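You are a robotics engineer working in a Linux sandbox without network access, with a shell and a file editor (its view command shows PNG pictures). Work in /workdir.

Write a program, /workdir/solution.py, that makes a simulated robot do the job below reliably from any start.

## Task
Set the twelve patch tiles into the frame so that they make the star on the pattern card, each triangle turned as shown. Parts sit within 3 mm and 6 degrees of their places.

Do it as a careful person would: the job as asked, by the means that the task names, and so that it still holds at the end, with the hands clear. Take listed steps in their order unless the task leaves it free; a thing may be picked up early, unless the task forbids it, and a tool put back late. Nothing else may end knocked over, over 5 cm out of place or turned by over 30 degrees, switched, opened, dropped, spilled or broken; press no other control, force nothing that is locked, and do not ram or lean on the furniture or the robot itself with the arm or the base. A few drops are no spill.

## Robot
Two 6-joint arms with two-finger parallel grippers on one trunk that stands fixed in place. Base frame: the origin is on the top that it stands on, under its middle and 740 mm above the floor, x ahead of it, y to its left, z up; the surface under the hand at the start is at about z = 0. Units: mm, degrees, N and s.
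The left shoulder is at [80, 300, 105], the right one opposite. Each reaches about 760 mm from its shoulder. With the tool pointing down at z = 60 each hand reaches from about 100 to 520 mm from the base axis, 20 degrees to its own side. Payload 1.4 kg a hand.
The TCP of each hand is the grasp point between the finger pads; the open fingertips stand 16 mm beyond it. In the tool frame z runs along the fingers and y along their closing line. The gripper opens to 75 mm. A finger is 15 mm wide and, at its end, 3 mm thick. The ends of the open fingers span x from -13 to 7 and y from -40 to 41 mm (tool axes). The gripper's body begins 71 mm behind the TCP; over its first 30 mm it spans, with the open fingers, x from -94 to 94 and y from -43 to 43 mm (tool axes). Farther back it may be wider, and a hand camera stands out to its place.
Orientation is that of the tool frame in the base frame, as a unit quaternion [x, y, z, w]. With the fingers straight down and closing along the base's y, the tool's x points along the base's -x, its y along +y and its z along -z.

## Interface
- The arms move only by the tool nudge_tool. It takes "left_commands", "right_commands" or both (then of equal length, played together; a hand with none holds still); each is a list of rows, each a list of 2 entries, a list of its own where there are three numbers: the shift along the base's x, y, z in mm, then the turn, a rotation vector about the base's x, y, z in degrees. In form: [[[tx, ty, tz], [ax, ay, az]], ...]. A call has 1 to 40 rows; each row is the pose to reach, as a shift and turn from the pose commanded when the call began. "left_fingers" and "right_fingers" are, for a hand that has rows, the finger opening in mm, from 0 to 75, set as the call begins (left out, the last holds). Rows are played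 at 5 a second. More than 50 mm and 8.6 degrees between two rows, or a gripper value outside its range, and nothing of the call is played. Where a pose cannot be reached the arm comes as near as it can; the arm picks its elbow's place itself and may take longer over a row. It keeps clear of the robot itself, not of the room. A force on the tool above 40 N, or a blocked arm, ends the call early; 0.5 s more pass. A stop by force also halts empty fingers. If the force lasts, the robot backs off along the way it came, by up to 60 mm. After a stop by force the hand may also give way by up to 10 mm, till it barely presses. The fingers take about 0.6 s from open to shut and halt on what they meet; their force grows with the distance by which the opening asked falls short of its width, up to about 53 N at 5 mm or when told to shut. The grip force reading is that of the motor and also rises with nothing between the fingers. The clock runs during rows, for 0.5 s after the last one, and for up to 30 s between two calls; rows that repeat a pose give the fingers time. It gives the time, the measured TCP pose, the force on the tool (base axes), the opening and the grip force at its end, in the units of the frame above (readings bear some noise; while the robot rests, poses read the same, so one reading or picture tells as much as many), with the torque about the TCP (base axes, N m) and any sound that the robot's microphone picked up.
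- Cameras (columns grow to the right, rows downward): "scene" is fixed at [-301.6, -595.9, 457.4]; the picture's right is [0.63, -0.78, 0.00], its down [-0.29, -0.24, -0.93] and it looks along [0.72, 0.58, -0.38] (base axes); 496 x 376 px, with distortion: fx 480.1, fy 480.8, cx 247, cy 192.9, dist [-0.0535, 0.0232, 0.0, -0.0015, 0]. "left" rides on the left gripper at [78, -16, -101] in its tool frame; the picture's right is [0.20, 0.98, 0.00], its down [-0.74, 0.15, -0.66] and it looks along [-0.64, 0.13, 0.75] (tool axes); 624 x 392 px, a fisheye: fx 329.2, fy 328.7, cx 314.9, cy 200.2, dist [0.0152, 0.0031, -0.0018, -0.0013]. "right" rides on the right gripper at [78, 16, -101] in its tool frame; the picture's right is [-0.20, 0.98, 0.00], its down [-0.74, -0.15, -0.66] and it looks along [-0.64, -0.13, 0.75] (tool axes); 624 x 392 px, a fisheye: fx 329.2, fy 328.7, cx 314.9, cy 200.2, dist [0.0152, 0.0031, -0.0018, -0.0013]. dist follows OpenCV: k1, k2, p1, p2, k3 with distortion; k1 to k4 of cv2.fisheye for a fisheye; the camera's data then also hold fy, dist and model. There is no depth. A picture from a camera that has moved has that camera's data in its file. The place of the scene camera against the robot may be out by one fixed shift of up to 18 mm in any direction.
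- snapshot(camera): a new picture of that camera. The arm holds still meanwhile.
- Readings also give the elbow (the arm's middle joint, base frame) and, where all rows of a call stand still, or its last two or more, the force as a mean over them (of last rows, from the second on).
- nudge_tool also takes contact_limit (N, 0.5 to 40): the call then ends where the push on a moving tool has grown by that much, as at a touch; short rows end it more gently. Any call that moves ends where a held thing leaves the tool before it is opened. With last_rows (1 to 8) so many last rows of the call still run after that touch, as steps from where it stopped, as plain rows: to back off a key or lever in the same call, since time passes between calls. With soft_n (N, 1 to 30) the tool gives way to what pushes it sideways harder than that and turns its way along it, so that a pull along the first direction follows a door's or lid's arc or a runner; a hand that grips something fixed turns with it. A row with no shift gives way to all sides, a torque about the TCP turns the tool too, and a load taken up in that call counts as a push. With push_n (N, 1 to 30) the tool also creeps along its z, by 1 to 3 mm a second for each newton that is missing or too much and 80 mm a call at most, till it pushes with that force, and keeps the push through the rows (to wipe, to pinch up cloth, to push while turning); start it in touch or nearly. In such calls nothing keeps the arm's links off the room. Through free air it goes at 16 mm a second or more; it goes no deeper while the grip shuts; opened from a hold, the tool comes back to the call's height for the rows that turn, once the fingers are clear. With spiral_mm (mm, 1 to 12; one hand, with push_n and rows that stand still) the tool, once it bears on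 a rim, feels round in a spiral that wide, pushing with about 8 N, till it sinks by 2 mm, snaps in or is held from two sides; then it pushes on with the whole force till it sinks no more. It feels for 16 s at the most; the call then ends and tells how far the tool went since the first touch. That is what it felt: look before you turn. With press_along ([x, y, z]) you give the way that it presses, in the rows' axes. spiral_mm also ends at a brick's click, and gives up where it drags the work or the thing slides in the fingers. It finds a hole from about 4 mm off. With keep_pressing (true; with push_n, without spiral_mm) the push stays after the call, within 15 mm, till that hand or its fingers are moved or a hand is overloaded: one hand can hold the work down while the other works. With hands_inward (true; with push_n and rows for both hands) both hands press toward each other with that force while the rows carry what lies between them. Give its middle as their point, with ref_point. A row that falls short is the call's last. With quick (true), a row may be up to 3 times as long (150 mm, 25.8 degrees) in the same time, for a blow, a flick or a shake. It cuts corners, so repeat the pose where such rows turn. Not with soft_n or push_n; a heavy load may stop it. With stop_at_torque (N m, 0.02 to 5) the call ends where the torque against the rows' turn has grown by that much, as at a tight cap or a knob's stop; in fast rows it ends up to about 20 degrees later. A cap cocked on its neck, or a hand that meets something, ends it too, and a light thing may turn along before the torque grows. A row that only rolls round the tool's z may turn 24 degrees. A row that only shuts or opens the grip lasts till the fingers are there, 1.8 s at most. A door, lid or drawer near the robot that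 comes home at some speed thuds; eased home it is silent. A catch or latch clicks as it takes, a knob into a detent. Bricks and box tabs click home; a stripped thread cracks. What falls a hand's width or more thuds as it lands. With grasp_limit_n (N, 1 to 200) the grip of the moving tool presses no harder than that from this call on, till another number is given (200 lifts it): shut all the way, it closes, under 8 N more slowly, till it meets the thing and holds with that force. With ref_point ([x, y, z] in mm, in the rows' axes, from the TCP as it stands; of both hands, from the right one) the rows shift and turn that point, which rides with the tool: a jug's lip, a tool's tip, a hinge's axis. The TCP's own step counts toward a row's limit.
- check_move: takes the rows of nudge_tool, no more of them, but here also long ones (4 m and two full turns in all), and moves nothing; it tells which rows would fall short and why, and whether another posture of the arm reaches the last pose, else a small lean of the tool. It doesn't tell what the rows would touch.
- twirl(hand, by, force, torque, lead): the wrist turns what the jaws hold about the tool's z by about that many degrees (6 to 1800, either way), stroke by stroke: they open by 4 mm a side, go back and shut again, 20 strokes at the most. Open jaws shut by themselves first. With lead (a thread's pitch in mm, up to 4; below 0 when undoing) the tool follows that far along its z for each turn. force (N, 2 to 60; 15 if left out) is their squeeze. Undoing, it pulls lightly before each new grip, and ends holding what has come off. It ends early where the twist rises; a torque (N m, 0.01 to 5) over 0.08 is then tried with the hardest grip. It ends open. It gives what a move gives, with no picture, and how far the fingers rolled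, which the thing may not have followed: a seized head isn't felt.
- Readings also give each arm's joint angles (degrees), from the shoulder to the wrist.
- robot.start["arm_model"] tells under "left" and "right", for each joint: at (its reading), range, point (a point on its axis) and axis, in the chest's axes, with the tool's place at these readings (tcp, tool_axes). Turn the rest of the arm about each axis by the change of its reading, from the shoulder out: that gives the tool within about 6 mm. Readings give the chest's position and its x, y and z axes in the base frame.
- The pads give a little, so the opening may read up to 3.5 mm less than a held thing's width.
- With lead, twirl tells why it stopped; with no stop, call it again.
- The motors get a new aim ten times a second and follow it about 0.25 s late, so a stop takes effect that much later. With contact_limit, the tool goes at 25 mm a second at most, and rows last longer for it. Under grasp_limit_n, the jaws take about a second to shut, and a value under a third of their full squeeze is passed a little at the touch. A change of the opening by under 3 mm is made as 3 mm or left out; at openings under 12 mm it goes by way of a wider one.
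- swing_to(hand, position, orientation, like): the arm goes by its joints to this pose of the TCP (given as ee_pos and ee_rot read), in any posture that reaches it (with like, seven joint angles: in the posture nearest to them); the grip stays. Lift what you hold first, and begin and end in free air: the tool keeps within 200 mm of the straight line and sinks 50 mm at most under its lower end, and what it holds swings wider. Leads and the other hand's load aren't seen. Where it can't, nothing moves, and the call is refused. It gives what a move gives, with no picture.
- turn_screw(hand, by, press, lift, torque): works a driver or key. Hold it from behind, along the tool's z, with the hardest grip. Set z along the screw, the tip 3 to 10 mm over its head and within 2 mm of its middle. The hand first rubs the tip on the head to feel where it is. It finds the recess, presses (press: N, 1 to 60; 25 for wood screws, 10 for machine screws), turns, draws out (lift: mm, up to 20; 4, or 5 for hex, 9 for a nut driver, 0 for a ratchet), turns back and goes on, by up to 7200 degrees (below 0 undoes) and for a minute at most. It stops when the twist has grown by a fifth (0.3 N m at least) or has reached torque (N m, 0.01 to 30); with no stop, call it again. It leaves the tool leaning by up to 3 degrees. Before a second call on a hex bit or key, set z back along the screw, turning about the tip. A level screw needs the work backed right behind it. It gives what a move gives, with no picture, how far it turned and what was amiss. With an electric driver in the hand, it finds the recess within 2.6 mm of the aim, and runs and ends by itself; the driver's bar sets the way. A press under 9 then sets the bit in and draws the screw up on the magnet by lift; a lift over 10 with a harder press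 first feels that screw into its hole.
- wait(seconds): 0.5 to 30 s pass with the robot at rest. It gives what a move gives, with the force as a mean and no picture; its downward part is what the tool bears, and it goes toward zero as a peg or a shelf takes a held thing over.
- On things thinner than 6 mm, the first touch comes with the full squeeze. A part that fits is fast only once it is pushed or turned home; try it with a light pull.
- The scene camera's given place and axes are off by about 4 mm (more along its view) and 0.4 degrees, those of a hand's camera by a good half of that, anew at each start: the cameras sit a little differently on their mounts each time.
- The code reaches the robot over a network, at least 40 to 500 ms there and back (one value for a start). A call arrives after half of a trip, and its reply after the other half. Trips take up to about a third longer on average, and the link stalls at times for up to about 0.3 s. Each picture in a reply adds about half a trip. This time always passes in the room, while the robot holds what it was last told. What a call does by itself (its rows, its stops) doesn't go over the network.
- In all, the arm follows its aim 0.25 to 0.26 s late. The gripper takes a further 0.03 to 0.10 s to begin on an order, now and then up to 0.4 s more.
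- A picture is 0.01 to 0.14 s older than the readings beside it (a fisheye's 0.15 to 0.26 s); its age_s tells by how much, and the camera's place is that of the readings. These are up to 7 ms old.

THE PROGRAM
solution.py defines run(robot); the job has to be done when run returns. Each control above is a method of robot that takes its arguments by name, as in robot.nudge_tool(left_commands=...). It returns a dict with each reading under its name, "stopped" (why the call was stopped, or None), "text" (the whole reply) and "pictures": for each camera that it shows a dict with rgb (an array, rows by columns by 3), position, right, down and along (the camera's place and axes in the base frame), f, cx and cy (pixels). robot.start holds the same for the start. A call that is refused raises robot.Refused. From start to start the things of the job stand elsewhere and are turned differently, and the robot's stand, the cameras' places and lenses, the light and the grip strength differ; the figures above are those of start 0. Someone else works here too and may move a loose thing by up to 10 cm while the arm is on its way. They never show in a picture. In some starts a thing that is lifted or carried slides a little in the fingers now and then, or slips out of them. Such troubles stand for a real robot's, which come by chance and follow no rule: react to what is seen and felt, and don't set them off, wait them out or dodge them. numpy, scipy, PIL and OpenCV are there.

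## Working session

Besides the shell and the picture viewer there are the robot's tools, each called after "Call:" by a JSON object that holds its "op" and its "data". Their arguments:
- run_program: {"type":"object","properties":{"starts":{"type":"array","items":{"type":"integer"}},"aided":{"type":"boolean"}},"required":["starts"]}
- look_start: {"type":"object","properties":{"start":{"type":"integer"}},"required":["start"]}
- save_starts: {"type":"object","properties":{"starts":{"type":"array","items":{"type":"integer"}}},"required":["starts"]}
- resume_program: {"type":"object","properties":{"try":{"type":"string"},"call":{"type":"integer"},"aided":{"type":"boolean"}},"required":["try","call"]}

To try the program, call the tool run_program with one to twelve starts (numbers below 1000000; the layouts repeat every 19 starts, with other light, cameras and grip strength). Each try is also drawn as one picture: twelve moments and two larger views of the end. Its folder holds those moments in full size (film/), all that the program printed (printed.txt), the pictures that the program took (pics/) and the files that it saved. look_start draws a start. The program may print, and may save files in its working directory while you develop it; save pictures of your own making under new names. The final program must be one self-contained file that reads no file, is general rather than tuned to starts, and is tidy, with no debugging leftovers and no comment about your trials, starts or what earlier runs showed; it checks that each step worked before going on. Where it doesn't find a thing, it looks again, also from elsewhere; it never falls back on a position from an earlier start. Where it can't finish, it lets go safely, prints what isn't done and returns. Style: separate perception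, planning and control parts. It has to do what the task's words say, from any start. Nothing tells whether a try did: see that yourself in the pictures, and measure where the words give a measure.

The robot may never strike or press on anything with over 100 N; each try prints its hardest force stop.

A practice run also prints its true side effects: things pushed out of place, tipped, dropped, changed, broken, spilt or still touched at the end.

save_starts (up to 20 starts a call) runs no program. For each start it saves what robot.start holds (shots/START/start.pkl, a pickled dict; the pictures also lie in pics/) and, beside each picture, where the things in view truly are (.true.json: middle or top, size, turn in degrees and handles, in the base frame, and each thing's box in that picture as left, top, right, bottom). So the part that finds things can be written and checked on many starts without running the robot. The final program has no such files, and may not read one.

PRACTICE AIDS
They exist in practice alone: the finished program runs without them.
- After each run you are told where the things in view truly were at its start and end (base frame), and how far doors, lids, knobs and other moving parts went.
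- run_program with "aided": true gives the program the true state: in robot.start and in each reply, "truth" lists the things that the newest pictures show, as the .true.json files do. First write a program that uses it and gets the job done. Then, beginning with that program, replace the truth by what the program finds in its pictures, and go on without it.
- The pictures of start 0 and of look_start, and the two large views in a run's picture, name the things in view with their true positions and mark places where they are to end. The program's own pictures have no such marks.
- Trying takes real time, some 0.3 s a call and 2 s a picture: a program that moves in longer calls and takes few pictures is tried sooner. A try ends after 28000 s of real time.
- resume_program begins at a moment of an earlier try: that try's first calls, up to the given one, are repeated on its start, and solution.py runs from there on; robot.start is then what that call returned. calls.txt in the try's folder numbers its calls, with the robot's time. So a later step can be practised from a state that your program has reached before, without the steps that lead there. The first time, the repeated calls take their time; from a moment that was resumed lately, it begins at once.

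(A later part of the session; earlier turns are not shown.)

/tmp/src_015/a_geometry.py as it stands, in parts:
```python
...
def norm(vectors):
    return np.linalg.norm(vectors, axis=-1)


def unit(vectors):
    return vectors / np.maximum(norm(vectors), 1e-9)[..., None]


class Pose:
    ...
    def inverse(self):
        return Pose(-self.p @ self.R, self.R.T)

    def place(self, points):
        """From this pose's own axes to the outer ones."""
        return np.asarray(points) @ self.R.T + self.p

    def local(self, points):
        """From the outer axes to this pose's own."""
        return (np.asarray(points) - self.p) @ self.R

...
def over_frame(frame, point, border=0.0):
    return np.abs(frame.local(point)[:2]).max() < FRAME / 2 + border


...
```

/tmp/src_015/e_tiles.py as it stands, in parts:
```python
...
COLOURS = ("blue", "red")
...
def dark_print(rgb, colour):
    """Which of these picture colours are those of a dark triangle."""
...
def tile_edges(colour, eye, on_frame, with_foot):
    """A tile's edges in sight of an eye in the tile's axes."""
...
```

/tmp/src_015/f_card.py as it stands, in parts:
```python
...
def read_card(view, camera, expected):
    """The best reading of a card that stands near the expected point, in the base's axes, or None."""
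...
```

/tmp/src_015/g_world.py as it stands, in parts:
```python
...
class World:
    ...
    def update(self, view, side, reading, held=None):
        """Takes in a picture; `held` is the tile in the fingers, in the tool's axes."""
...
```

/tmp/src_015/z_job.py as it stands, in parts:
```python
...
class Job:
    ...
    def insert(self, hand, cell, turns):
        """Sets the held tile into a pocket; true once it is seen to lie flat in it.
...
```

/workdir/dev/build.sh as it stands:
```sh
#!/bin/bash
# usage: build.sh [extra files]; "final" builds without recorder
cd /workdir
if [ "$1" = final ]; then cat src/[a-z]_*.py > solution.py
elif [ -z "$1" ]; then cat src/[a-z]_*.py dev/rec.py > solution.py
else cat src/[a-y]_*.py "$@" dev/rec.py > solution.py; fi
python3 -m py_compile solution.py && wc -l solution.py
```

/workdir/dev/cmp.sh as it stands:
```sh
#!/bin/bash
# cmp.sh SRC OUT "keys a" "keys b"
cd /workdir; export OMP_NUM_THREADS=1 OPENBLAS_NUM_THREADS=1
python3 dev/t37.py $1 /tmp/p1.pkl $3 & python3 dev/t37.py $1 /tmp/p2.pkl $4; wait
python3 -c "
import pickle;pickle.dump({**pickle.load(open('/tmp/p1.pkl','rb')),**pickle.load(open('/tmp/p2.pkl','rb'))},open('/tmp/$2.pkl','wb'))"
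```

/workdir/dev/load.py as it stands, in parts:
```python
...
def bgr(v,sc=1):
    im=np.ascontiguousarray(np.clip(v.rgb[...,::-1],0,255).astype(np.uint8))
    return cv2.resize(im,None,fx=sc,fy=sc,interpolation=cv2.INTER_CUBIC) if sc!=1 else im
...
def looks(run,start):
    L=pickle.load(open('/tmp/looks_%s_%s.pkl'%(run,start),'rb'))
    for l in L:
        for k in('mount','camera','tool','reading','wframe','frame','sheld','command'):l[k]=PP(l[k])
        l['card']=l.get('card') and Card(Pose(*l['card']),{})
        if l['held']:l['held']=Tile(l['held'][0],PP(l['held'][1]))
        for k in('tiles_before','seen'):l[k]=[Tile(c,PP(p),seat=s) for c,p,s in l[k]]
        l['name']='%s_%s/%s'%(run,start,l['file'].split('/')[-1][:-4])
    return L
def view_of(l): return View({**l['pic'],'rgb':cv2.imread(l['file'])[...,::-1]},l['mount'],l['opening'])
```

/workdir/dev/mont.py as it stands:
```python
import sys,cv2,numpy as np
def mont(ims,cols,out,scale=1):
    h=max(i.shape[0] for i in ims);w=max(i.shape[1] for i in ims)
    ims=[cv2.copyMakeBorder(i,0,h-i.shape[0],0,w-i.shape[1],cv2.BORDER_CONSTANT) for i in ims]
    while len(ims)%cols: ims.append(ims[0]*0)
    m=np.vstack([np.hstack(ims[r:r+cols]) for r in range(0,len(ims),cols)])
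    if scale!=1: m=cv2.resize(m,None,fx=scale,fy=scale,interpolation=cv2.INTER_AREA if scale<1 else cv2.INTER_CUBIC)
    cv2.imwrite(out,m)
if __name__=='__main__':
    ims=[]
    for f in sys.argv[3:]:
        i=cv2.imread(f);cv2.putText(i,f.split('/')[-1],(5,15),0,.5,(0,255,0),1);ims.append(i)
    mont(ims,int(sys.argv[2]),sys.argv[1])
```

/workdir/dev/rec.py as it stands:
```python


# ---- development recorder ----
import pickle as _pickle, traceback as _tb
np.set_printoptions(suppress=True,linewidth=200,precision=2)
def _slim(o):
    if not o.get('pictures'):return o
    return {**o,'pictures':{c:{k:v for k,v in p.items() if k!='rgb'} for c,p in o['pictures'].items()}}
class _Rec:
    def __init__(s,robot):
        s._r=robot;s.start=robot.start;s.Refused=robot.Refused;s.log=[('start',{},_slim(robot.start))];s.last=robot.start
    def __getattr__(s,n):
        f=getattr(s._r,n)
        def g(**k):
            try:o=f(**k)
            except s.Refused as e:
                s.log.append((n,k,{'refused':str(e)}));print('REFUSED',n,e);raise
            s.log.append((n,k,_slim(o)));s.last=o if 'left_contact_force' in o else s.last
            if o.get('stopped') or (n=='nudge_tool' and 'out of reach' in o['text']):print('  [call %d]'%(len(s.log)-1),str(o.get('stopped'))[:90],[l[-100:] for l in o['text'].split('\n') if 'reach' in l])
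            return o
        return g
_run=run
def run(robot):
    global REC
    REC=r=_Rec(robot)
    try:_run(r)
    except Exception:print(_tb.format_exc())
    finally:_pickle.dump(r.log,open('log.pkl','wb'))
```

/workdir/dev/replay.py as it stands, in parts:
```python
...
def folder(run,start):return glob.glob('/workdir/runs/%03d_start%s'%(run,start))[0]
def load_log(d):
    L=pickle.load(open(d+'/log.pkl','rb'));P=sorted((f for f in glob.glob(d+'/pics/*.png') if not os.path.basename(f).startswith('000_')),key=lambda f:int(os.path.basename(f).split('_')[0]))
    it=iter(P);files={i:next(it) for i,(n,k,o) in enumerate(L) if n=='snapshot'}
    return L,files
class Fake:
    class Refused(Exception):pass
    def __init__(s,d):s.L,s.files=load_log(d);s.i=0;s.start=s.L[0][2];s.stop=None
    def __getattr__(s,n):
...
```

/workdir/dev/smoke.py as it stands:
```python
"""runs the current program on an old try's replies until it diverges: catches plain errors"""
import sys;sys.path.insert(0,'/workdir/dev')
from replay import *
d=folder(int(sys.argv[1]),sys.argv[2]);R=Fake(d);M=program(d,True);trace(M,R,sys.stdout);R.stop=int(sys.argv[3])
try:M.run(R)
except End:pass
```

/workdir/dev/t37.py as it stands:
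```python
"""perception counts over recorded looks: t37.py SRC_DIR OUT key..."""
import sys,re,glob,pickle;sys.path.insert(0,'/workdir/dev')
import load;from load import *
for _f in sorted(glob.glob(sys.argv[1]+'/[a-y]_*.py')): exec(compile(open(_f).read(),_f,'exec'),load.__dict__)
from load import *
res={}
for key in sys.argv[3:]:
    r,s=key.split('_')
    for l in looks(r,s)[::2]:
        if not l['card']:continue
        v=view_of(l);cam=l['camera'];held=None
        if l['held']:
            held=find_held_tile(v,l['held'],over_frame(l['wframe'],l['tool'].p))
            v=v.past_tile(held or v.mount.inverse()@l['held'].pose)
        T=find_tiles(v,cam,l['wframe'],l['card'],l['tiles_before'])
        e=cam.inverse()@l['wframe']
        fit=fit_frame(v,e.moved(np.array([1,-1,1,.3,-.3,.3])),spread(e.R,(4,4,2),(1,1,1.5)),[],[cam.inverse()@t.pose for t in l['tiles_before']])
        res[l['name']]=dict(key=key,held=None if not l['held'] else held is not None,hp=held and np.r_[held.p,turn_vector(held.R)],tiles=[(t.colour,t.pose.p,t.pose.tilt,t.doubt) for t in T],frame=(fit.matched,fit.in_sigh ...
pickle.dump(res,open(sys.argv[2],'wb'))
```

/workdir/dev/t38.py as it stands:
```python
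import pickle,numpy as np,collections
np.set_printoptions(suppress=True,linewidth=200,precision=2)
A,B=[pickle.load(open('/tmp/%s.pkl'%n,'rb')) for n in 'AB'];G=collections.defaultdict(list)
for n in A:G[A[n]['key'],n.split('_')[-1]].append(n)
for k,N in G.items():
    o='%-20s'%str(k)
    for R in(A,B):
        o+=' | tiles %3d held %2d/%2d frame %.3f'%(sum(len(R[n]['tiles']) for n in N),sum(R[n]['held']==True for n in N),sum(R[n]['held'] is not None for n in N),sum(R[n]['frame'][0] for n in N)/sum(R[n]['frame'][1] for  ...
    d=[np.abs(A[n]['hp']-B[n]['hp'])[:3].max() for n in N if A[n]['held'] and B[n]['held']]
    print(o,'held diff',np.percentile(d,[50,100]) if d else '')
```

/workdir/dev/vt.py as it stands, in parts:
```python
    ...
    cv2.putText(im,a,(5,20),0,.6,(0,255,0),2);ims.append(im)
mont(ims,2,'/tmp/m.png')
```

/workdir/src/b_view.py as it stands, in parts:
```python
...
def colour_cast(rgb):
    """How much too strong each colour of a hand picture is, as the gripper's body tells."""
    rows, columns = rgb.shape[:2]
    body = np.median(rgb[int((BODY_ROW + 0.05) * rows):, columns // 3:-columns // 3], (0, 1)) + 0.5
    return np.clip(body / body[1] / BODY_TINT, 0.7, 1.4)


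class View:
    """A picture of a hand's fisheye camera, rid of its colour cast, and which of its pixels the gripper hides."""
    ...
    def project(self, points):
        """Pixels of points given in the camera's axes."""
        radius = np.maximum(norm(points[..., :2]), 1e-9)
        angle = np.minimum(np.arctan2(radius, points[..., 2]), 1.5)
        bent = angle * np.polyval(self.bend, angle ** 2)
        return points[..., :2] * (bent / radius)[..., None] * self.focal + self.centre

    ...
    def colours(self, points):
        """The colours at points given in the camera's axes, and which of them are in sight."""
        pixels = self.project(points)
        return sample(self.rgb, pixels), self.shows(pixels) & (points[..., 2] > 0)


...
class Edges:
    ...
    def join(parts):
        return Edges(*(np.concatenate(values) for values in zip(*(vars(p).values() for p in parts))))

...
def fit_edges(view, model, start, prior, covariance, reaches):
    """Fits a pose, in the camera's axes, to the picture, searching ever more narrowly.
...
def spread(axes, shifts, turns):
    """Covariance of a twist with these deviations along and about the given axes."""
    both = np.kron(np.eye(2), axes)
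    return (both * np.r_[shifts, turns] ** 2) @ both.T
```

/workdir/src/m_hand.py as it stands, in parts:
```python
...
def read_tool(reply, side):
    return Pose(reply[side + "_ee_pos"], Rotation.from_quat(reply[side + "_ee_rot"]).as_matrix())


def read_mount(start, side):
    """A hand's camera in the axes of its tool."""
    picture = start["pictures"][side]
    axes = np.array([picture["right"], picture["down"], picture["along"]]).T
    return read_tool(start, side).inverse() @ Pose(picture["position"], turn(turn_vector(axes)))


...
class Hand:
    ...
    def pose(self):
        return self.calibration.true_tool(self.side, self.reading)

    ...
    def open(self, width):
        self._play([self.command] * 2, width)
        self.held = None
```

```bash
cd /workdir && export OMP_NUM_THREADS=1 OPENBLAS_NUM_THREADS=1 && python3 - <<'EOF'
s=open('dev/load.py').read()
s=s.replace('''def view_of(l): return View({**l['pic'],'rgb':cv2.imread(l['file'])[...,::-1]},l['mount'],l['opening'])''','''_C={}
def cast_of(file):
    d,side=file.rsplit('/',1)[0],file.split('_')[-1]
    if (d,side) not in _C:_C[d,side]=np.median([colour_cast(cv2.imread(f)[...,::-1]) for f in sorted(glob.glob(d+'/*_'+side))[:15]],0)
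    return _C[d,side]
def view_of(l): return View({**l['pic'],'rgb':cv2.imread(l['file'])[...,::-1]},cast_of(l['file']),l['mount'],l['opening'])''')
open('dev/load.py','w').write(s)
EOF
dev/cmp.sh src B "15_28 15_29 15_27 15_30" "12_16 11_9 14_3"; python3 dev/t38.py
cat > dev/t40.py <<'EOF'
"""card readings of all card pictures"""
import sys,re,os;sys.path.insert(0,'/workdir/dev')
from load import *
import replay
for key in sys.argv[1:]:
    r,s=map(int,key.split('_'));d=replay.folder(r,s);L,files=replay.load_log(d);LK=looks(r,s);used={l['file'] for l in LK};o=key
    for i,f in files.items():
        if f in used:continue
        side=L[i][1]['camera'];pic=L[i][2]['pictures'][side];mount=read_mount(L[0][2],side)
        near=[l for l in LK if l['file'].endswith(side+'.png') and l['file']<f][-1]
        tool=read_tool([x[2] for x in L[:i] if 'left_ee_pos' in x[2]][-1],side)
        cam=near['tool']@near['reading'].inverse()@tool@near['mount']
        v=view_of(dict(pic=pic,file=f,mount=near['mount'],opening=0));c=read_card(v,cam,near['wframe'].p*[1,1,0]+[260,-50,135])
        o+='  %s:%s'%(os.path.basename(f)[:5],c and len(c.pattern))
    print(o)
EOF
python3 dev/t40.py $(ls /tmp/looks_1[1-5]_* | sed 's/.*looks_//;s/.pkl//')
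```

```text
('15_28', 'left')    | tiles  68 held 12/12 frame 0.972 | tiles  68 held 12/12 frame 0.969 held diff [0.09 0.35]
('15_28', 'right')   | tiles 104 held  4/12 frame 0.955 | tiles 127 held 12/12 frame 0.983 held diff [0.2  0.32]
('15_29', 'right')   | tiles 109 held 11/11 frame 0.995 | tiles 109 held 11/11 frame 0.996 held diff [0.06 0.22]
('15_29', 'left')    | tiles  51 held 12/13 frame 0.957 | tiles  61 held 13/13 frame 0.963 held diff [0.44 1.29]
('15_27', 'left')    | tiles  88 held  9/ 9 frame 0.985 | tiles  88 held  9/ 9 frame 0.973 held diff [0.26 0.51]
('15_27', 'right')   | tiles  63 held 14/14 frame 0.996 | tiles  63 held 14/14 frame 0.993 held diff [0.19 0.94]
('15_30', 'left')    | tiles 100 held 10/10 frame 0.999 | tiles 100 held 10/10 frame 0.999 held diff [0.06 0.25]
('15_30', 'right')   | tiles  62 held 13/13 frame 0.993 | tiles  63 held 13/13 frame 0.986 held diff [0.34 1.13]
('12_16', 'left')    | tiles 101 held 10/10 frame 0.981 | tiles 102 held 10/10 frame 0.985 held diff [0.06 0.24]
('12_16', 'right')   | tiles  71 held 10/10 frame 0.993 | tiles  74 held 10/10 frame 0.983 held diff [0.26 0.67]
('14_3', 'left')     | tiles 124 held  6/ 6 frame 0.935 | tiles 125 held  6/ 6 frame 0.946 held diff [0.08 0.15]
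('14_3', 'right')    | tiles 158 held 13/16 frame 0.972 | tiles 159 held 13/16 frame 0.977 held diff [0.06 0.13]
11_10  010_l:12
11_11  008_l:12
11_12  008_l:12
11_13  007_l:12
11_14  008_l:12
11_9  008_l:12
12_13  007_l:12  010_l:12  013_l:9  016_l:12  019_l:12
12_15  008_l:12
12_16  008_l:12
12_17  008_l:12
12_18  008_l:12
12_19  008_l:12
13_20  008_l:12
13_21  008_l:12
13_23  008_l:12
13_25  008_l:12
13_32  008_l:12
13_34  008_l:12
14_0  010_l:12
14_3  008_l:12
14_5  007_l:12
14_8  008_l:12
15_22  008_l:12
15_24  008_l:12
15_26  008_l:12
15_27  008_l:12
15_28  008_l:12
15_29  008_l:12  010_l:12  013_l:9  015_l:12  018_l:12  028_r:12
15_30  008_l:12
15_31  008_l:12
```

```bash
cd /workdir && export OMP_NUM_THREADS=1 OPENBLAS_NUM_THREADS=1 && cat > dev/t41.py <<'EOF'
"""margins of the colour tests, by camera"""
import sys,re,collections;sys.path.insert(0,'/workdir/dev')
from load import *
ticks=np.linspace(-19,19,12);pts=np.array([(x,y,0) for x in ticks for y in ticks if x+y>4]);mir=-pts[:,[1,0,2]];pairs=pts.sum(1)<15
G=collections.defaultdict(lambda:collections.defaultdict(list))
for f in sorted(glob.glob('/tmp/looks_1[1-5]_*.pkl')):
    r,s=re.findall(r'\d+',f)
    for l in looks(r,s)[::2]:
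        v=view_of(l);cam=l['camera'];k=(r,s,l['file'].split('_')[-1][0])
        for t in l['seen']:
            p=cam.inverse()@t.pose
            c,sh=v.colours(p.place(pts));c2,sh2=v.colours(p.place(mir))
            if sh.mean()>.9 and sh2.mean()>.9:
                G[k][t.colour].append((dark_print(c[sh],t.colour).mean(),dark_print(c2[sh2],t.colour).mean(),np.median(c2[pairs,1]/(c[pairs,1]+1)),np.median(c.mean(1))))
for k,D in G.items():
    o='%-9s'%'/'.join(k)
    for c in COLOURS:
        a=np.array(D[c]);o+=' | %s dark %s light %.2f ratio %.1f L %s'%(c,np.percentile(a[:,0],[3,50]),np.percentile(a[:,1],97),np.percentile(a[:,2],3),np.percentile(a[:,3],[3,97]).round()) if len(a) else ''
    print(o)
EOF
python3 dev/t41.py | sort -k5 | sed -n '1,14p;56,60p'
```

```text
15/29/l   | blue dark [0.34 0.78] light 0.00 ratio 1.5 L [ 67. 142.] | red dark [0.86 0.89] light 0.00 ratio 3.1 L [ 94. 122.]
15/22/r   | blue dark [0.58 0.8 ] light 0.00 ratio 2.5 L [ 59. 101.] | red dark [0.87 0.91] light 0.00 ratio 3.3 L [ 58. 101.]
15/31/r   | blue dark [0.58 0.81] light 0.00 ratio 2.0 L [ 52. 128.] | red dark [0.88 0.91] light 0.00 ratio 3.3 L [ 70. 126.]
14/5/r    | blue dark [0.62 0.78] light 0.00 ratio 1.9 L [ 72. 135.] | red dark [0.88 0.9 ] light 0.00 ratio 3.1 L [ 60. 125.]
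11/13/l   | blue dark [0.63 0.8 ] light 0.00 ratio 2.1 L [ 82. 128.] | red dark [0.85 0.91] light 0.00 ratio 2.9 L [ 73. 128.]
13/34/l   | blue dark [0.67 0.8 ] light 0.00 ratio 2.5 L [ 60. 109.] | red dark [0.89 0.91] light 0.00 ratio 3.2 L [ 71. 112.]
11/11/r   | blue dark [0.67 0.82] light 0.00 ratio 2.3 L [ 62. 100.] | red dark [0.88 0.93] light 0.00 ratio 3.4 L [ 64. 104.]
14/3/r    | blue dark [0.67 0.82] light 0.00 ratio 2.6 L [ 53. 106.] | red dark [0.87 0.91] light 0.00 ratio 3.2 L [ 48. 103.]
11/10/l   | blue dark [0.68 0.8 ] light 0.00 ratio 2.5 L [ 57. 102.] | red dark [0.89 0.91] light 0.00 ratio 3.1 L [ 53. 104.]
12/15/l   | blue dark [0.69 0.8 ] light 0.00 ratio 2.6 L [ 68. 104.] | red dark [0.89 0.91] light 0.00 ratio 3.2 L [ 77. 112.]
11/11/l   | blue dark [0.7  0.78] light 0.00 ratio 2.3 L [ 65. 109.] | red dark [0.91 0.93] light 0.00 ratio 3.5 L [ 50. 116.]
12/19/r   | blue dark [0.7  0.82] light 0.00 ratio 2.3 L [ 60. 110.] | red dark [0.89 0.92] light 0.00 ratio 3.5 L [ 60. 111.]
12/16/r   | blue dark [0.71 0.78] light 0.00 ratio 2.0 L [ 54. 122.] | red dark [0.87 0.91] light 0.00 ratio 2.5 L [ 63. 133.]
15/22/l   | blue dark [0.71 0.78] light 0.00 ratio 2.4 L [ 65. 100.] | red dark [0.87 0.9 ] light 0.00 ratio 2.9 L [ 63. 106.]
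12/18/r   | blue dark [0.81 0.85] light 0.00 ratio 2.3 L [ 65. 112.] | red dark [0.83 0.91] light 0.00 ratio 3.3 L [ 65. 113.]
13/20/r   | blue dark [0.82 0.84] light 0.00 ratio 2.3 L [ 67. 113.] | red dark [0.87 0.89] light 0.00 ratio 3.3 L [ 65. 114.]
11/12/r   | blue dark [0.82 0.85] light 0.00 ratio 2.2 L [ 38. 116.] | red dark [0.84 0.91] light 0.00 ratio 3.3 L [ 70. 119.]
13/23/l   | blue dark [0.82 0.85] light 0.00 ratio 2.4 L [ 57. 112.] | red dark [0.86 0.92] light 0.00 ratio 2.5 L [ 56. 120.]
15/30/r   | blue dark [0.82 0.85] light 0.00 ratio 2.7 L [56. 96.] | red dark [0.86 0.91] light 0.00 ratio 3.6 L [59. 98.]
```

```bash
cd /workdir && export OMP_NUM_THREADS=1 OPENBLAS_NUM_THREADS=1 && cat > dev/t42.py <<'EOF'
"""known tiles in plain view whose colour test is weak"""
import sys,re,collections;sys.path.insert(0,'/workdir/dev')
from load import *
ticks=np.linspace(-19,19,12);pts=np.array([(x,y,0) for x in ticks for y in ticks if x+y>4])
out=[];N=0
for f in sorted(glob.glob('/tmp/looks_1[1235]_*.pkl')):
    r,s=re.findall(r'\d+',f)
    for l in looks(r,s)[::2]:
        if l['held']:continue
        v=view_of(l);cam=l['camera']
        for t in l['tiles_before']:
            first=cam.inverse()@t.pose
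            if norm(first.p)>300 or v.colours(first.place(pts))[1].mean()<.9 or unit(first.local(0*Z))[2]<.45:continue
            fit=fit_edges(v,lambda pose,_:tile_edges(t.colour,pose.inverse().p,over_frame(l['wframe'],t.pose.p),False),first,first,spread(first.R,(8,8,10),(8,8,10)),(9,6,4,2.5,2))
            if fit.matched<40 or fit.share<.75:continue
            c,sh=v.colours(fit.pose.place(pts));N+=1
            if sh.mean()<.9:continue
            d=dark_print(c[sh],t.colour).mean()
            if d<.6:
                u=v.project(fit.pose.p).astype(int);im=cv2.copyMakeBorder(bgr(v),50,50,50,50,0)[u[1]:u[1]+100,u[0]:u[0]+100]
                im=cv2.resize(im,None,fx=2,fy=2);cv2.putText(im,'%s %.2f'%(l['name'][:11],d),(2,12),0,.45,(0,255,0),1);out.append((d,im));print(l['name'],t.colour,round(d,2),np.median(c,0))
print(N,len(out));mont([i for _,i in sorted(out,key=lambda a:a[0])[:24]],6,'/tmp/m.png')
EOF
time python3 dev/t42.py | tail -40
```

```text
1742 0Traceback (most recent call last):
  File "/workdir/dev/t42.py", line 22, in <module>
    print(N,len(out));mont([i for _,i in sorted(out,key=lambda a:a[0])[:24]],6,'/tmp/m.png')
                      ~~~~^^^^^^^^^^^^^^^^^^^^^^^^^^^^^^^^^^^^^^^^^^^^^^^^^^^^^^^^^^^^^^^^^^
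  File "/workdir/dev/mont.py", line 3, in mont
    h=max(i.shape[0] for i in ims);w=max(i.shape[1] for i in ims)
ValueError: max() iterable argument is empty

real	0m44.754s
user	0m43.190s
sys	0m1.196s
```

View /tmp/m.png

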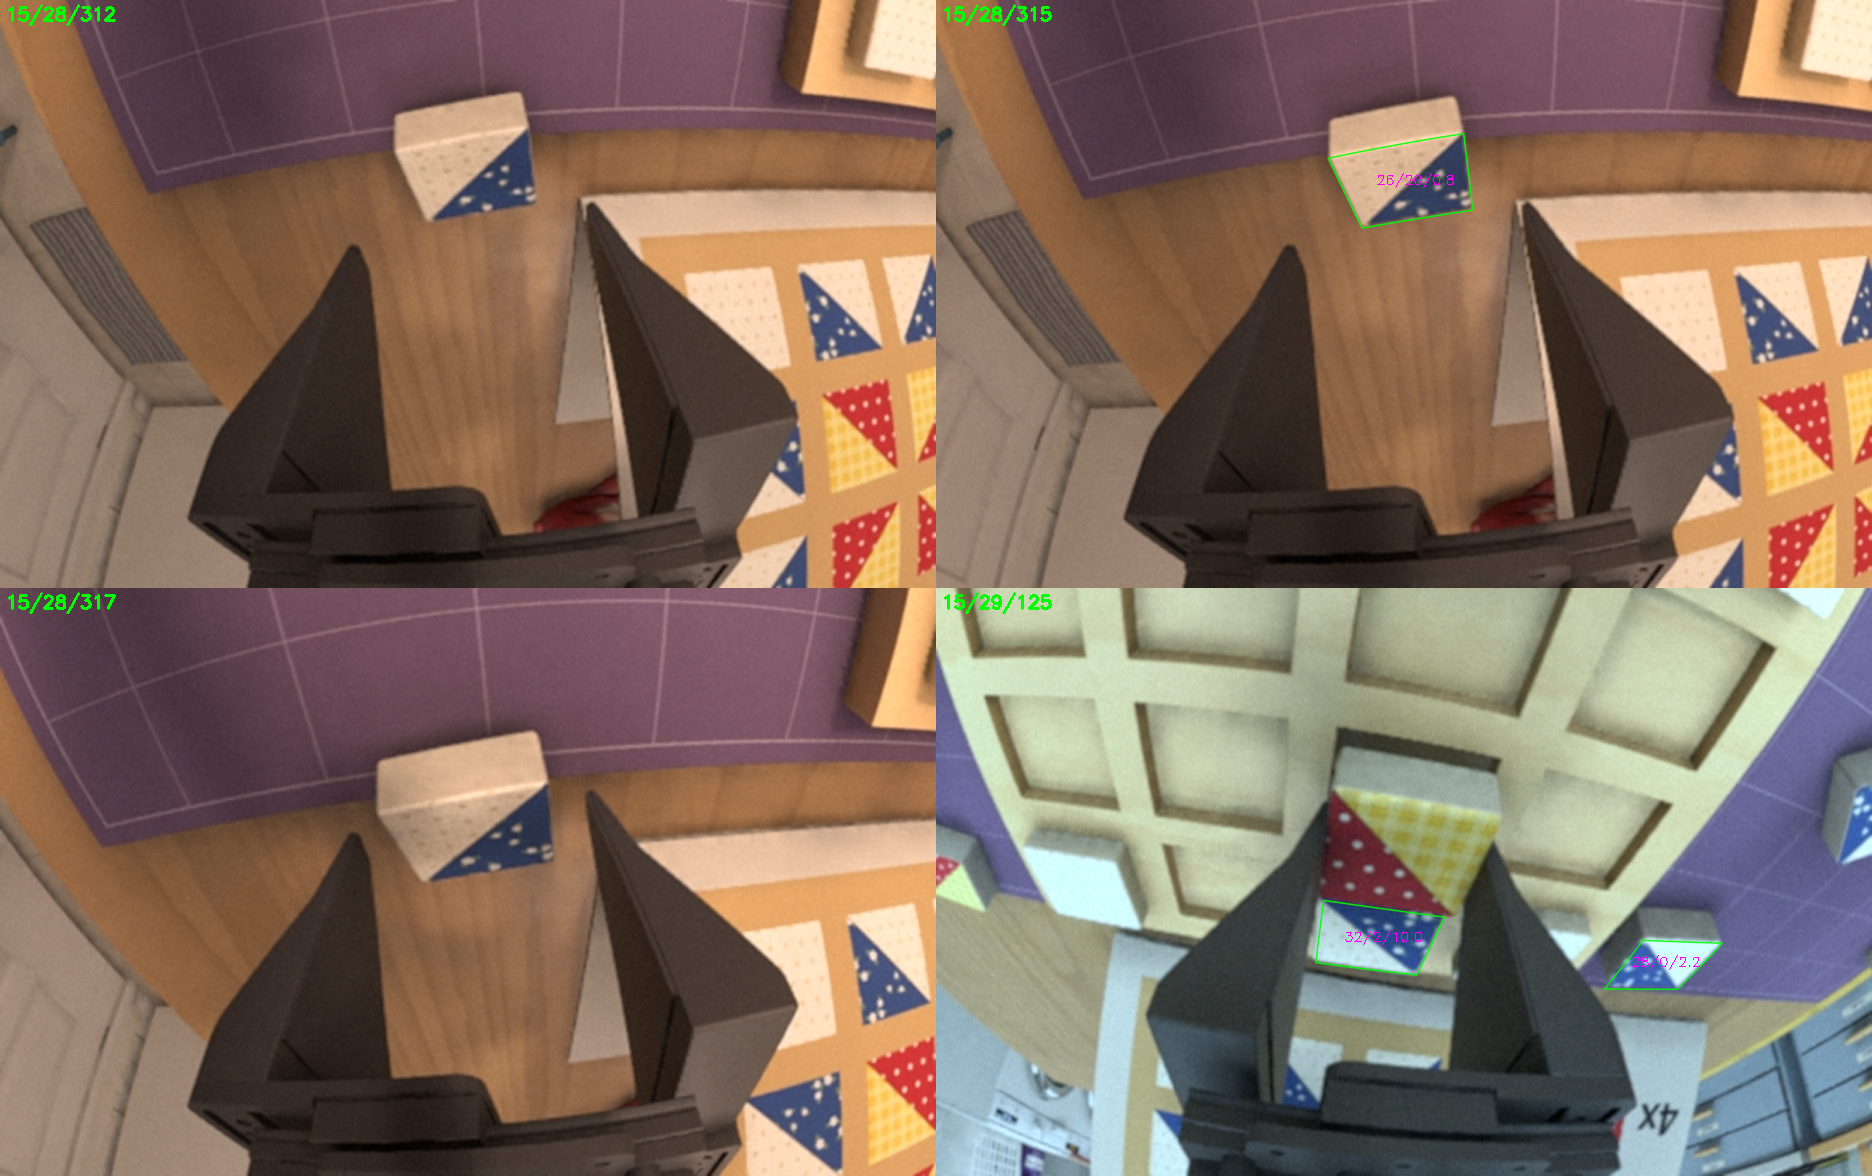

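Call:
{"op": "save_starts", "data": {"starts": [100,101,102,103,104,105,106,107,108,109,110,111,112,113,114,115,116,117,118,119]}}

```text
shots/100: start.pkl, pics/000_scene.true.json, pics/000_right.true.json, pics/000_left.true.json
shots/101: start.pkl, pics/000_scene.true.json, pics/000_right.true.json, pics/000_left.true.json
shots/102: start.pkl, pics/000_scene.true.json, pics/000_right.true.json, pics/000_left.true.json
shots/103: start.pkl, pics/000_scene.true.json, pics/000_right.true.json, pics/000_left.true.json
shots/104: start.pkl, pics/000_scene.true.json, pics/000_right.true.json, pics/000_left.true.json
shots/105: start.pkl, pics/000_scene.true.json, pics/000_right.true.json, pics/000_left.true.json
shots/106: start.pkl, pics/000_scene.true.json, pics/000_right.true.json, pics/000_left.true.json
shots/107: start.pkl, pics/000_scene.true.json, pics/000_right.true.json, pics/000_left.true.json
shots/108: start.pkl, pics/000_scene.true.json, pics/000_right.true.json, pics/000_left.true.json
shots/109: start.pkl, pics/000_scene.true.json, pics/000_right.true.json, pics/000_left.true.json
shots/110: start.pkl, pics/000_scene.true.json, pics/000_right.true.json, pics/000_left.true.json
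shots/111: start.pkl, pics/000_scene.true.json, pics/000_right.true.json, pics/000_left.true.json
shots/112: start.pkl, pics/000_scene.true.json, pics/000_right.true.json, pics/000_left.true.json
shots/113: start.pkl, pics/000_scene.true.json, pics/000_right.true.json, pics/000_left.true.json
shots/114: start.pkl, pics/000_scene.true.json, pics/000_right.true.json, pics/000_left.true.json
shots/115: start.pkl, pics/000_scene.true.json, pics/000_right.true.json, pics/000_left.true.json
shots/116: start.pkl, pics/000_scene.true.json, pics/000_right.true.json, pics/000_left.true.json
shots/117: start.pkl, pics/000_scene.true.json, pics/000_right.true.json, pics/000_left.true.json
shots/118: start.pkl, pics/000_scene.true.json, pics/000_right.true.json, pics/000_left.true.json
shots/119: start.pkl, pics/000_scene.true.json, pics/000_right.true.json, pics/000_left.true.json
```

Call:
{"op": "save_starts", "data": {"starts": [120,121,122,123,124,125,126,127,128,129,130,131,132,133,134,135,136,137,138,139]}}

```text
shots/120: start.pkl, pics/000_scene.true.json, pics/000_right.true.json, pics/000_left.true.json
shots/121: start.pkl, pics/000_scene.true.json, pics/000_right.true.json, pics/000_left.true.json
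shots/122: start.pkl, pics/000_scene.true.json, pics/000_right.true.json, pics/000_left.true.json
shots/123: start.pkl, pics/000_scene.true.json, pics/000_right.true.json, pics/000_left.true.json
shots/124: start.pkl, pics/000_scene.true.json, pics/000_right.true.json, pics/000_left.true.json
shots/125: start.pkl, pics/000_scene.true.json, pics/000_right.true.json, pics/000_left.true.json
shots/126: start.pkl, pics/000_scene.true.json, pics/000_right.true.json, pics/000_left.true.json
shots/127: start.pkl, pics/000_scene.true.json, pics/000_right.true.json, pics/000_left.true.json
shots/128: start.pkl, pics/000_scene.true.json, pics/000_right.true.json, pics/000_left.true.json
shots/129: start.pkl, pics/000_scene.true.json, pics/000_right.true.json, pics/000_left.true.json
shots/130: start.pkl, pics/000_scene.true.json, pics/000_right.true.json, pics/000_left.true.json
shots/131: start.pkl, pics/000_scene.true.json, pics/000_right.true.json, pics/000_left.true.json
shots/132: start.pkl, pics/000_scene.true.json, pics/000_right.true.json, pics/000_left.true.json
shots/133: start.pkl, pics/000_scene.true.json, pics/000_right.true.json, pics/000_left.true.json
shots/134: start.pkl, pics/000_scene.true.json, pics/000_right.true.json, pics/000_left.true.json
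shots/135: start.pkl, pics/000_scene.true.json, pics/000_right.true.json, pics/000_left.true.json
shots/136: start.pkl, pics/000_scene.true.json, pics/000_right.true.json, pics/000_left.true.json
shots/137: start.pkl, pics/000_scene.true.json, pics/000_right.true.json, pics/000_left.true.json
shots/138: start.pkl, pics/000_scene.true.json, pics/000_right.true.json, pics/000_left.true.json
shots/139: start.pkl, pics/000_scene.true.json, pics/000_right.true.json, pics/000_left.true.json
```

Call:
{"op": "save_starts", "data": {"starts": [140,141,142,143,144,145,146,147,148,149,150,151,152,153,154,155,156,157,158,159]}}

```text
shots/140: start.pkl, pics/000_scene.true.json, pics/000_right.true.json, pics/000_left.true.json
shots/141: start.pkl, pics/000_scene.true.json, pics/000_right.true.json, pics/000_left.true.json
shots/142: start.pkl, pics/000_scene.true.json, pics/000_right.true.json, pics/000_left.true.json
shots/143: start.pkl, pics/000_scene.true.json, pics/000_right.true.json, pics/000_left.true.json
shots/144: start.pkl, pics/000_scene.true.json, pics/000_right.true.json, pics/000_left.true.json
shots/145: start.pkl, pics/000_scene.true.json, pics/000_right.true.json, pics/000_left.true.json
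shots/146: start.pkl, pics/000_scene.true.json, pics/000_right.true.json, pics/000_left.true.json
shots/147: start.pkl, pics/000_scene.true.json, pics/000_right.true.json, pics/000_left.true.json
shots/148: start.pkl, pics/000_scene.true.json, pics/000_right.true.json, pics/000_left.true.json
shots/149: start.pkl, pics/000_scene.true.json, pics/000_right.true.json, pics/000_left.true.json
shots/150: start.pkl, pics/000_scene.true.json, pics/000_right.true.json, pics/000_left.true.json
shots/151: start.pkl, pics/000_scene.true.json, pics/000_right.true.json, pics/000_left.true.json
shots/152: start.pkl, pics/000_scene.true.json, pics/000_right.true.json, pics/000_left.true.json
shots/153: start.pkl, pics/000_scene.true.json, pics/000_right.true.json, pics/000_left.true.json
shots/154: start.pkl, pics/000_scene.true.json, pics/000_right.true.json, pics/000_left.true.json
shots/155: start.pkl, pics/000_scene.true.json, pics/000_right.true.json, pics/000_left.true.json
shots/156: start.pkl, pics/000_scene.true.json, pics/000_right.true.json, pics/000_left.true.json
shots/157: start.pkl, pics/000_scene.true.json, pics/000_right.true.json, pics/000_left.true.json
shots/158: start.pkl, pics/000_scene.true.json, pics/000_right.true.json, pics/000_left.true.json
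shots/159: start.pkl, pics/000_scene.true.json, pics/000_right.true.json, pics/000_left.true.json
```

Call:
{"op": "save_starts", "data": {"starts": [160,161,162,163,164,165,166,167,168,169,170,171,172,173,174,175,176,177,178,179]}}

```text
shots/160: start.pkl, pics/000_scene.true.json, pics/000_right.true.json, pics/000_left.true.json
shots/161: start.pkl, pics/000_scene.true.json, pics/000_right.true.json, pics/000_left.true.json
shots/162: start.pkl, pics/000_scene.true.json, pics/000_right.true.json, pics/000_left.true.json
shots/163: start.pkl, pics/000_scene.true.json, pics/000_right.true.json, pics/000_left.true.json
shots/164: start.pkl, pics/000_scene.true.json, pics/000_right.true.json, pics/000_left.true.json
shots/165: start.pkl, pics/000_scene.true.json, pics/000_right.true.json, pics/000_left.true.json
shots/166: start.pkl, pics/000_scene.true.json, pics/000_right.true.json, pics/000_left.true.json
shots/167: start.pkl, pics/000_scene.true.json, pics/000_right.true.json, pics/000_left.true.json
shots/168: start.pkl, pics/000_scene.true.json, pics/000_right.true.json, pics/000_left.true.json
shots/169: start.pkl, pics/000_scene.true.json, pics/000_right.true.json, pics/000_left.true.json
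shots/170: start.pkl, pics/000_scene.true.json, pics/000_right.true.json, pics/000_left.true.json
shots/171: start.pkl, pics/000_scene.true.json, pics/000_right.true.json, pics/000_left.true.json
shots/172: start.pkl, pics/000_scene.true.json, pics/000_right.true.json, pics/000_left.true.json
shots/173: start.pkl, pics/000_scene.true.json, pics/000_right.true.json, pics/000_left.true.json
shots/174: start.pkl, pics/000_scene.true.json, pics/000_right.true.json, pics/000_left.true.json
shots/175: start.pkl, pics/000_scene.true.json, pics/000_right.true.json, pics/000_left.true.json
shots/176: start.pkl, pics/000_scene.true.json, pics/000_right.true.json, pics/000_left.true.json
shots/177: start.pkl, pics/000_scene.true.json, pics/000_right.true.json, pics/000_left.true.json
shots/178: start.pkl, pics/000_scene.true.json, pics/000_right.true.json, pics/000_left.true.json
shots/179: start.pkl, pics/000_scene.true.json, pics/000_right.true.json, pics/000_left.true.json
```

```bash
cd /workdir && export OMP_NUM_THREADS=1 OPENBLAS_NUM_THREADS=1 && ls shots | wc -l && cat > dev/t43.py <<'EOF'
"""camera traits of the saved starts"""
import sys,os;sys.path.insert(0,'/workdir/dev')
from load import *
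R=[]
for s in sorted(int(x) for x in os.listdir('/workdir/shots')):
    st=pickle.load(open('/workdir/shots/%d/start.pkl'%s,'rb'))
    for side in('left','right'):
        p=st['pictures'][side];rgb=p['rgb'];g=rgb.astype(np.float32).mean(2);H,W=g.shape
        c=np.log(colour_cast(rgb))
        gx=np.hypot(cv2.Sobel(g,-1,1,0),cv2.Sobel(g,-1,0,1));gb=cv2.GaussianBlur(g,(0,0),2);gx2=np.hypot(cv2.Sobel(gb,-1,1,0),cv2.Sobel(gb,-1,0,1))
        sharp=np.percentile(gx,99.5)/np.percentile(gx2,99.5)
        noise=np.median(np.abs(g-cv2.medianBlur(g,5)))
        R.append((s,side,c[0],c[2],g.mean(),(rgb.max(2)>=254).mean(),sharp,noise,p['f'],np.median(g[int(.88*H):,W//3:-W//3])))
names=['r','b','mean','sat','sharp','noise','f','body'];A=np.array([r[2:] for r in R])
for i,n in enumerate(names):
    o=np.argsort(A[:,i]);f=lambda j:'%d%s:%.2f'%(R[j][0],R[j][1][0],A[j,i])
    print(n,'median %.2f'%np.median(A[:,i]),'| low',*map(f,o[:5]),'| high',*map(f,o[::-1][:5]))
EOF
python3 dev/t43.py
```

```text
99
r median -0.01 | low 11l:-0.16 16r:-0.11 166r:-0.11 156r:-0.11 13r:-0.11 | high 132r:0.11 122r:0.09 1r:0.08 119l:0.08 124l:0.08
b median 0.00 | low 132r:-0.13 120l:-0.11 119l:-0.09 160r:-0.08 152l:-0.08 | high 136r:0.14 136l:0.14 147l:0.11 150l:0.11 16r:0.10
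mean median 116.83 | low 158r:83.64 6r:90.62 1r:91.11 107r:91.77 9l:91.99 | high 171r:153.76 106r:149.91 151l:147.84 126l:146.73 162l:143.65
sat median 0.00 | low 1r:0.00 110r:0.00 110l:0.00 16r:0.00 106l:0.00 | high 171l:0.14 126l:0.13 162l:0.12 106r:0.10 171r:0.10
sharp median 2.23 | low 176r:1.77 16r:1.78 143l:1.79 150r:1.81 14r:1.81 | high 157l:2.75 3r:2.71 132l:2.70 159r:2.63 167l:2.62
noise median 1.00 | low 1l:0.33 175l:0.33 129r:0.33 124l:0.33 168l:0.33 | high 142r:1.67 179r:1.67 17r:1.67 103r:1.67 116l:1.67
f median 329.20 | low 0l:329.20 0r:329.20 1l:329.20 1r:329.20 2l:329.20 | high 179r:329.20 179l:329.20 178r:329.20 178l:329.20 177r:329.20
body median 41.33 | low 155l:25.00 164l:26.67 105l:28.00 119l:28.00 101l:28.67 | high 114r:71.00 175r:70.67 171r:65.67 121r:61.33 126r:61.00
```

```bash
cd /workdir && export OMP_NUM_THREADS=1 OPENBLAS_NUM_THREADS=1 && dev/build.sh && cat dev/dump.py | head -30 && python3 dev/smoke.py 15 22 30 2>&1 | tail -5
```

```text
1625 solution.py
"""dump.py RUN START : replays and stores every look's context in /tmp/looks_RUN_START.pkl"""
import sys,pickle,numpy as np
sys.path.insert(0,'/workdir/dev')
from replay import *
run,start=int(sys.argv[1]),sys.argv[2]
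d=folder(run,start);R=Fake(d);M=program(d);out=[]
T=lambda p:None if p is None else (p.p.copy(),p.R.copy())
def before(job,hand):
    c=job.world.calibration
    return dict(mount=T(c.mount(hand.side)),held=hand.held and (hand.held.colour,T(hand.held.pose)),opening=hand.opening,tiles_before=[(t.colour,T(t.pose),t.seat) for t in job.world.tiles])
def after(r,b,job,hand):
    pic=R.L[R.i][2]['pictures'][hand.side]
    b.update(i=R.i,file=R.files[R.i],side=hand.side,pic=pic,camera=T(hand.camera),tool=T(hand.pose),reading=T(hand.reading),wframe=T(job.world.frame),frame=T(job.world.frame if r.shows_frame else None),card=job.world.card and T(job.world.card.pose),sheld=T(r.held and hand.pose@r.held),
      seen=[(t.colour,T(t.pose),t.seat) for t in r.tiles],force=np.array(R.last[hand.side+'_contact_force']),command=T(hand.command))
    out.append(b)
wrap_method(M.Job,'look',after,before)
trace(M,R,open('/tmp/trace_%s_%s.txt'%(run,start),'w'))
try:M.run(R)
except End:pass
pickle.dump(out,open('/tmp/looks_%s_%s.pkl'%(run,start),'wb'))
        ~~~~~^^^
  File "sol", line 1591, in run
  File "sol", line 1313, in __init__
  File "sol", line 1220, in __init__
KeyError: 'rgb'
```

```bash
cd /workdir && export OMP_NUM_THREADS=1 OPENBLAS_NUM_THREADS=1 && python3 - <<'EOF'
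s=open('dev/replay.py').read()
s=s.replace("s.start=s.L[0][2];s.stop=None","s.start=s.L[0][2];s.stop=None;[p.update(rgb=cv2.imread(d+'/pics/000_%s.png'%c)[...,::-1]) for c,p in s.start['pictures'].items()]")
open('dev/replay.py','w').write(s)
EOF
python3 dev/smoke.py 15 22 30 2>&1 | tail -5 | cut -c1-200; python3 - <<'EOF'
import cv2,pickle,numpy as np
a=pickle.load(open('/workdir/shots/100/start.pkl','rb'))['pictures']['left']['rgb'];print(a.dtype,a.shape)
b=cv2.imread('/workdir/shots/100/pics/000_left.png')[...,::-1];print(np.abs(a.astype(int)-b).max())
EOF
```

```text
   4   find_frame True
   4   read_card
   6   survey
   8     look l 011_left [289.1 215.5 116.2] frame True 71/74 s1.5 seen 4 known 4 open 12  F [-2.  -0.2 -0.7]
DIVERGED at 10 snapshot nudge_tool
uint8 (392, 624, 3)
0
```

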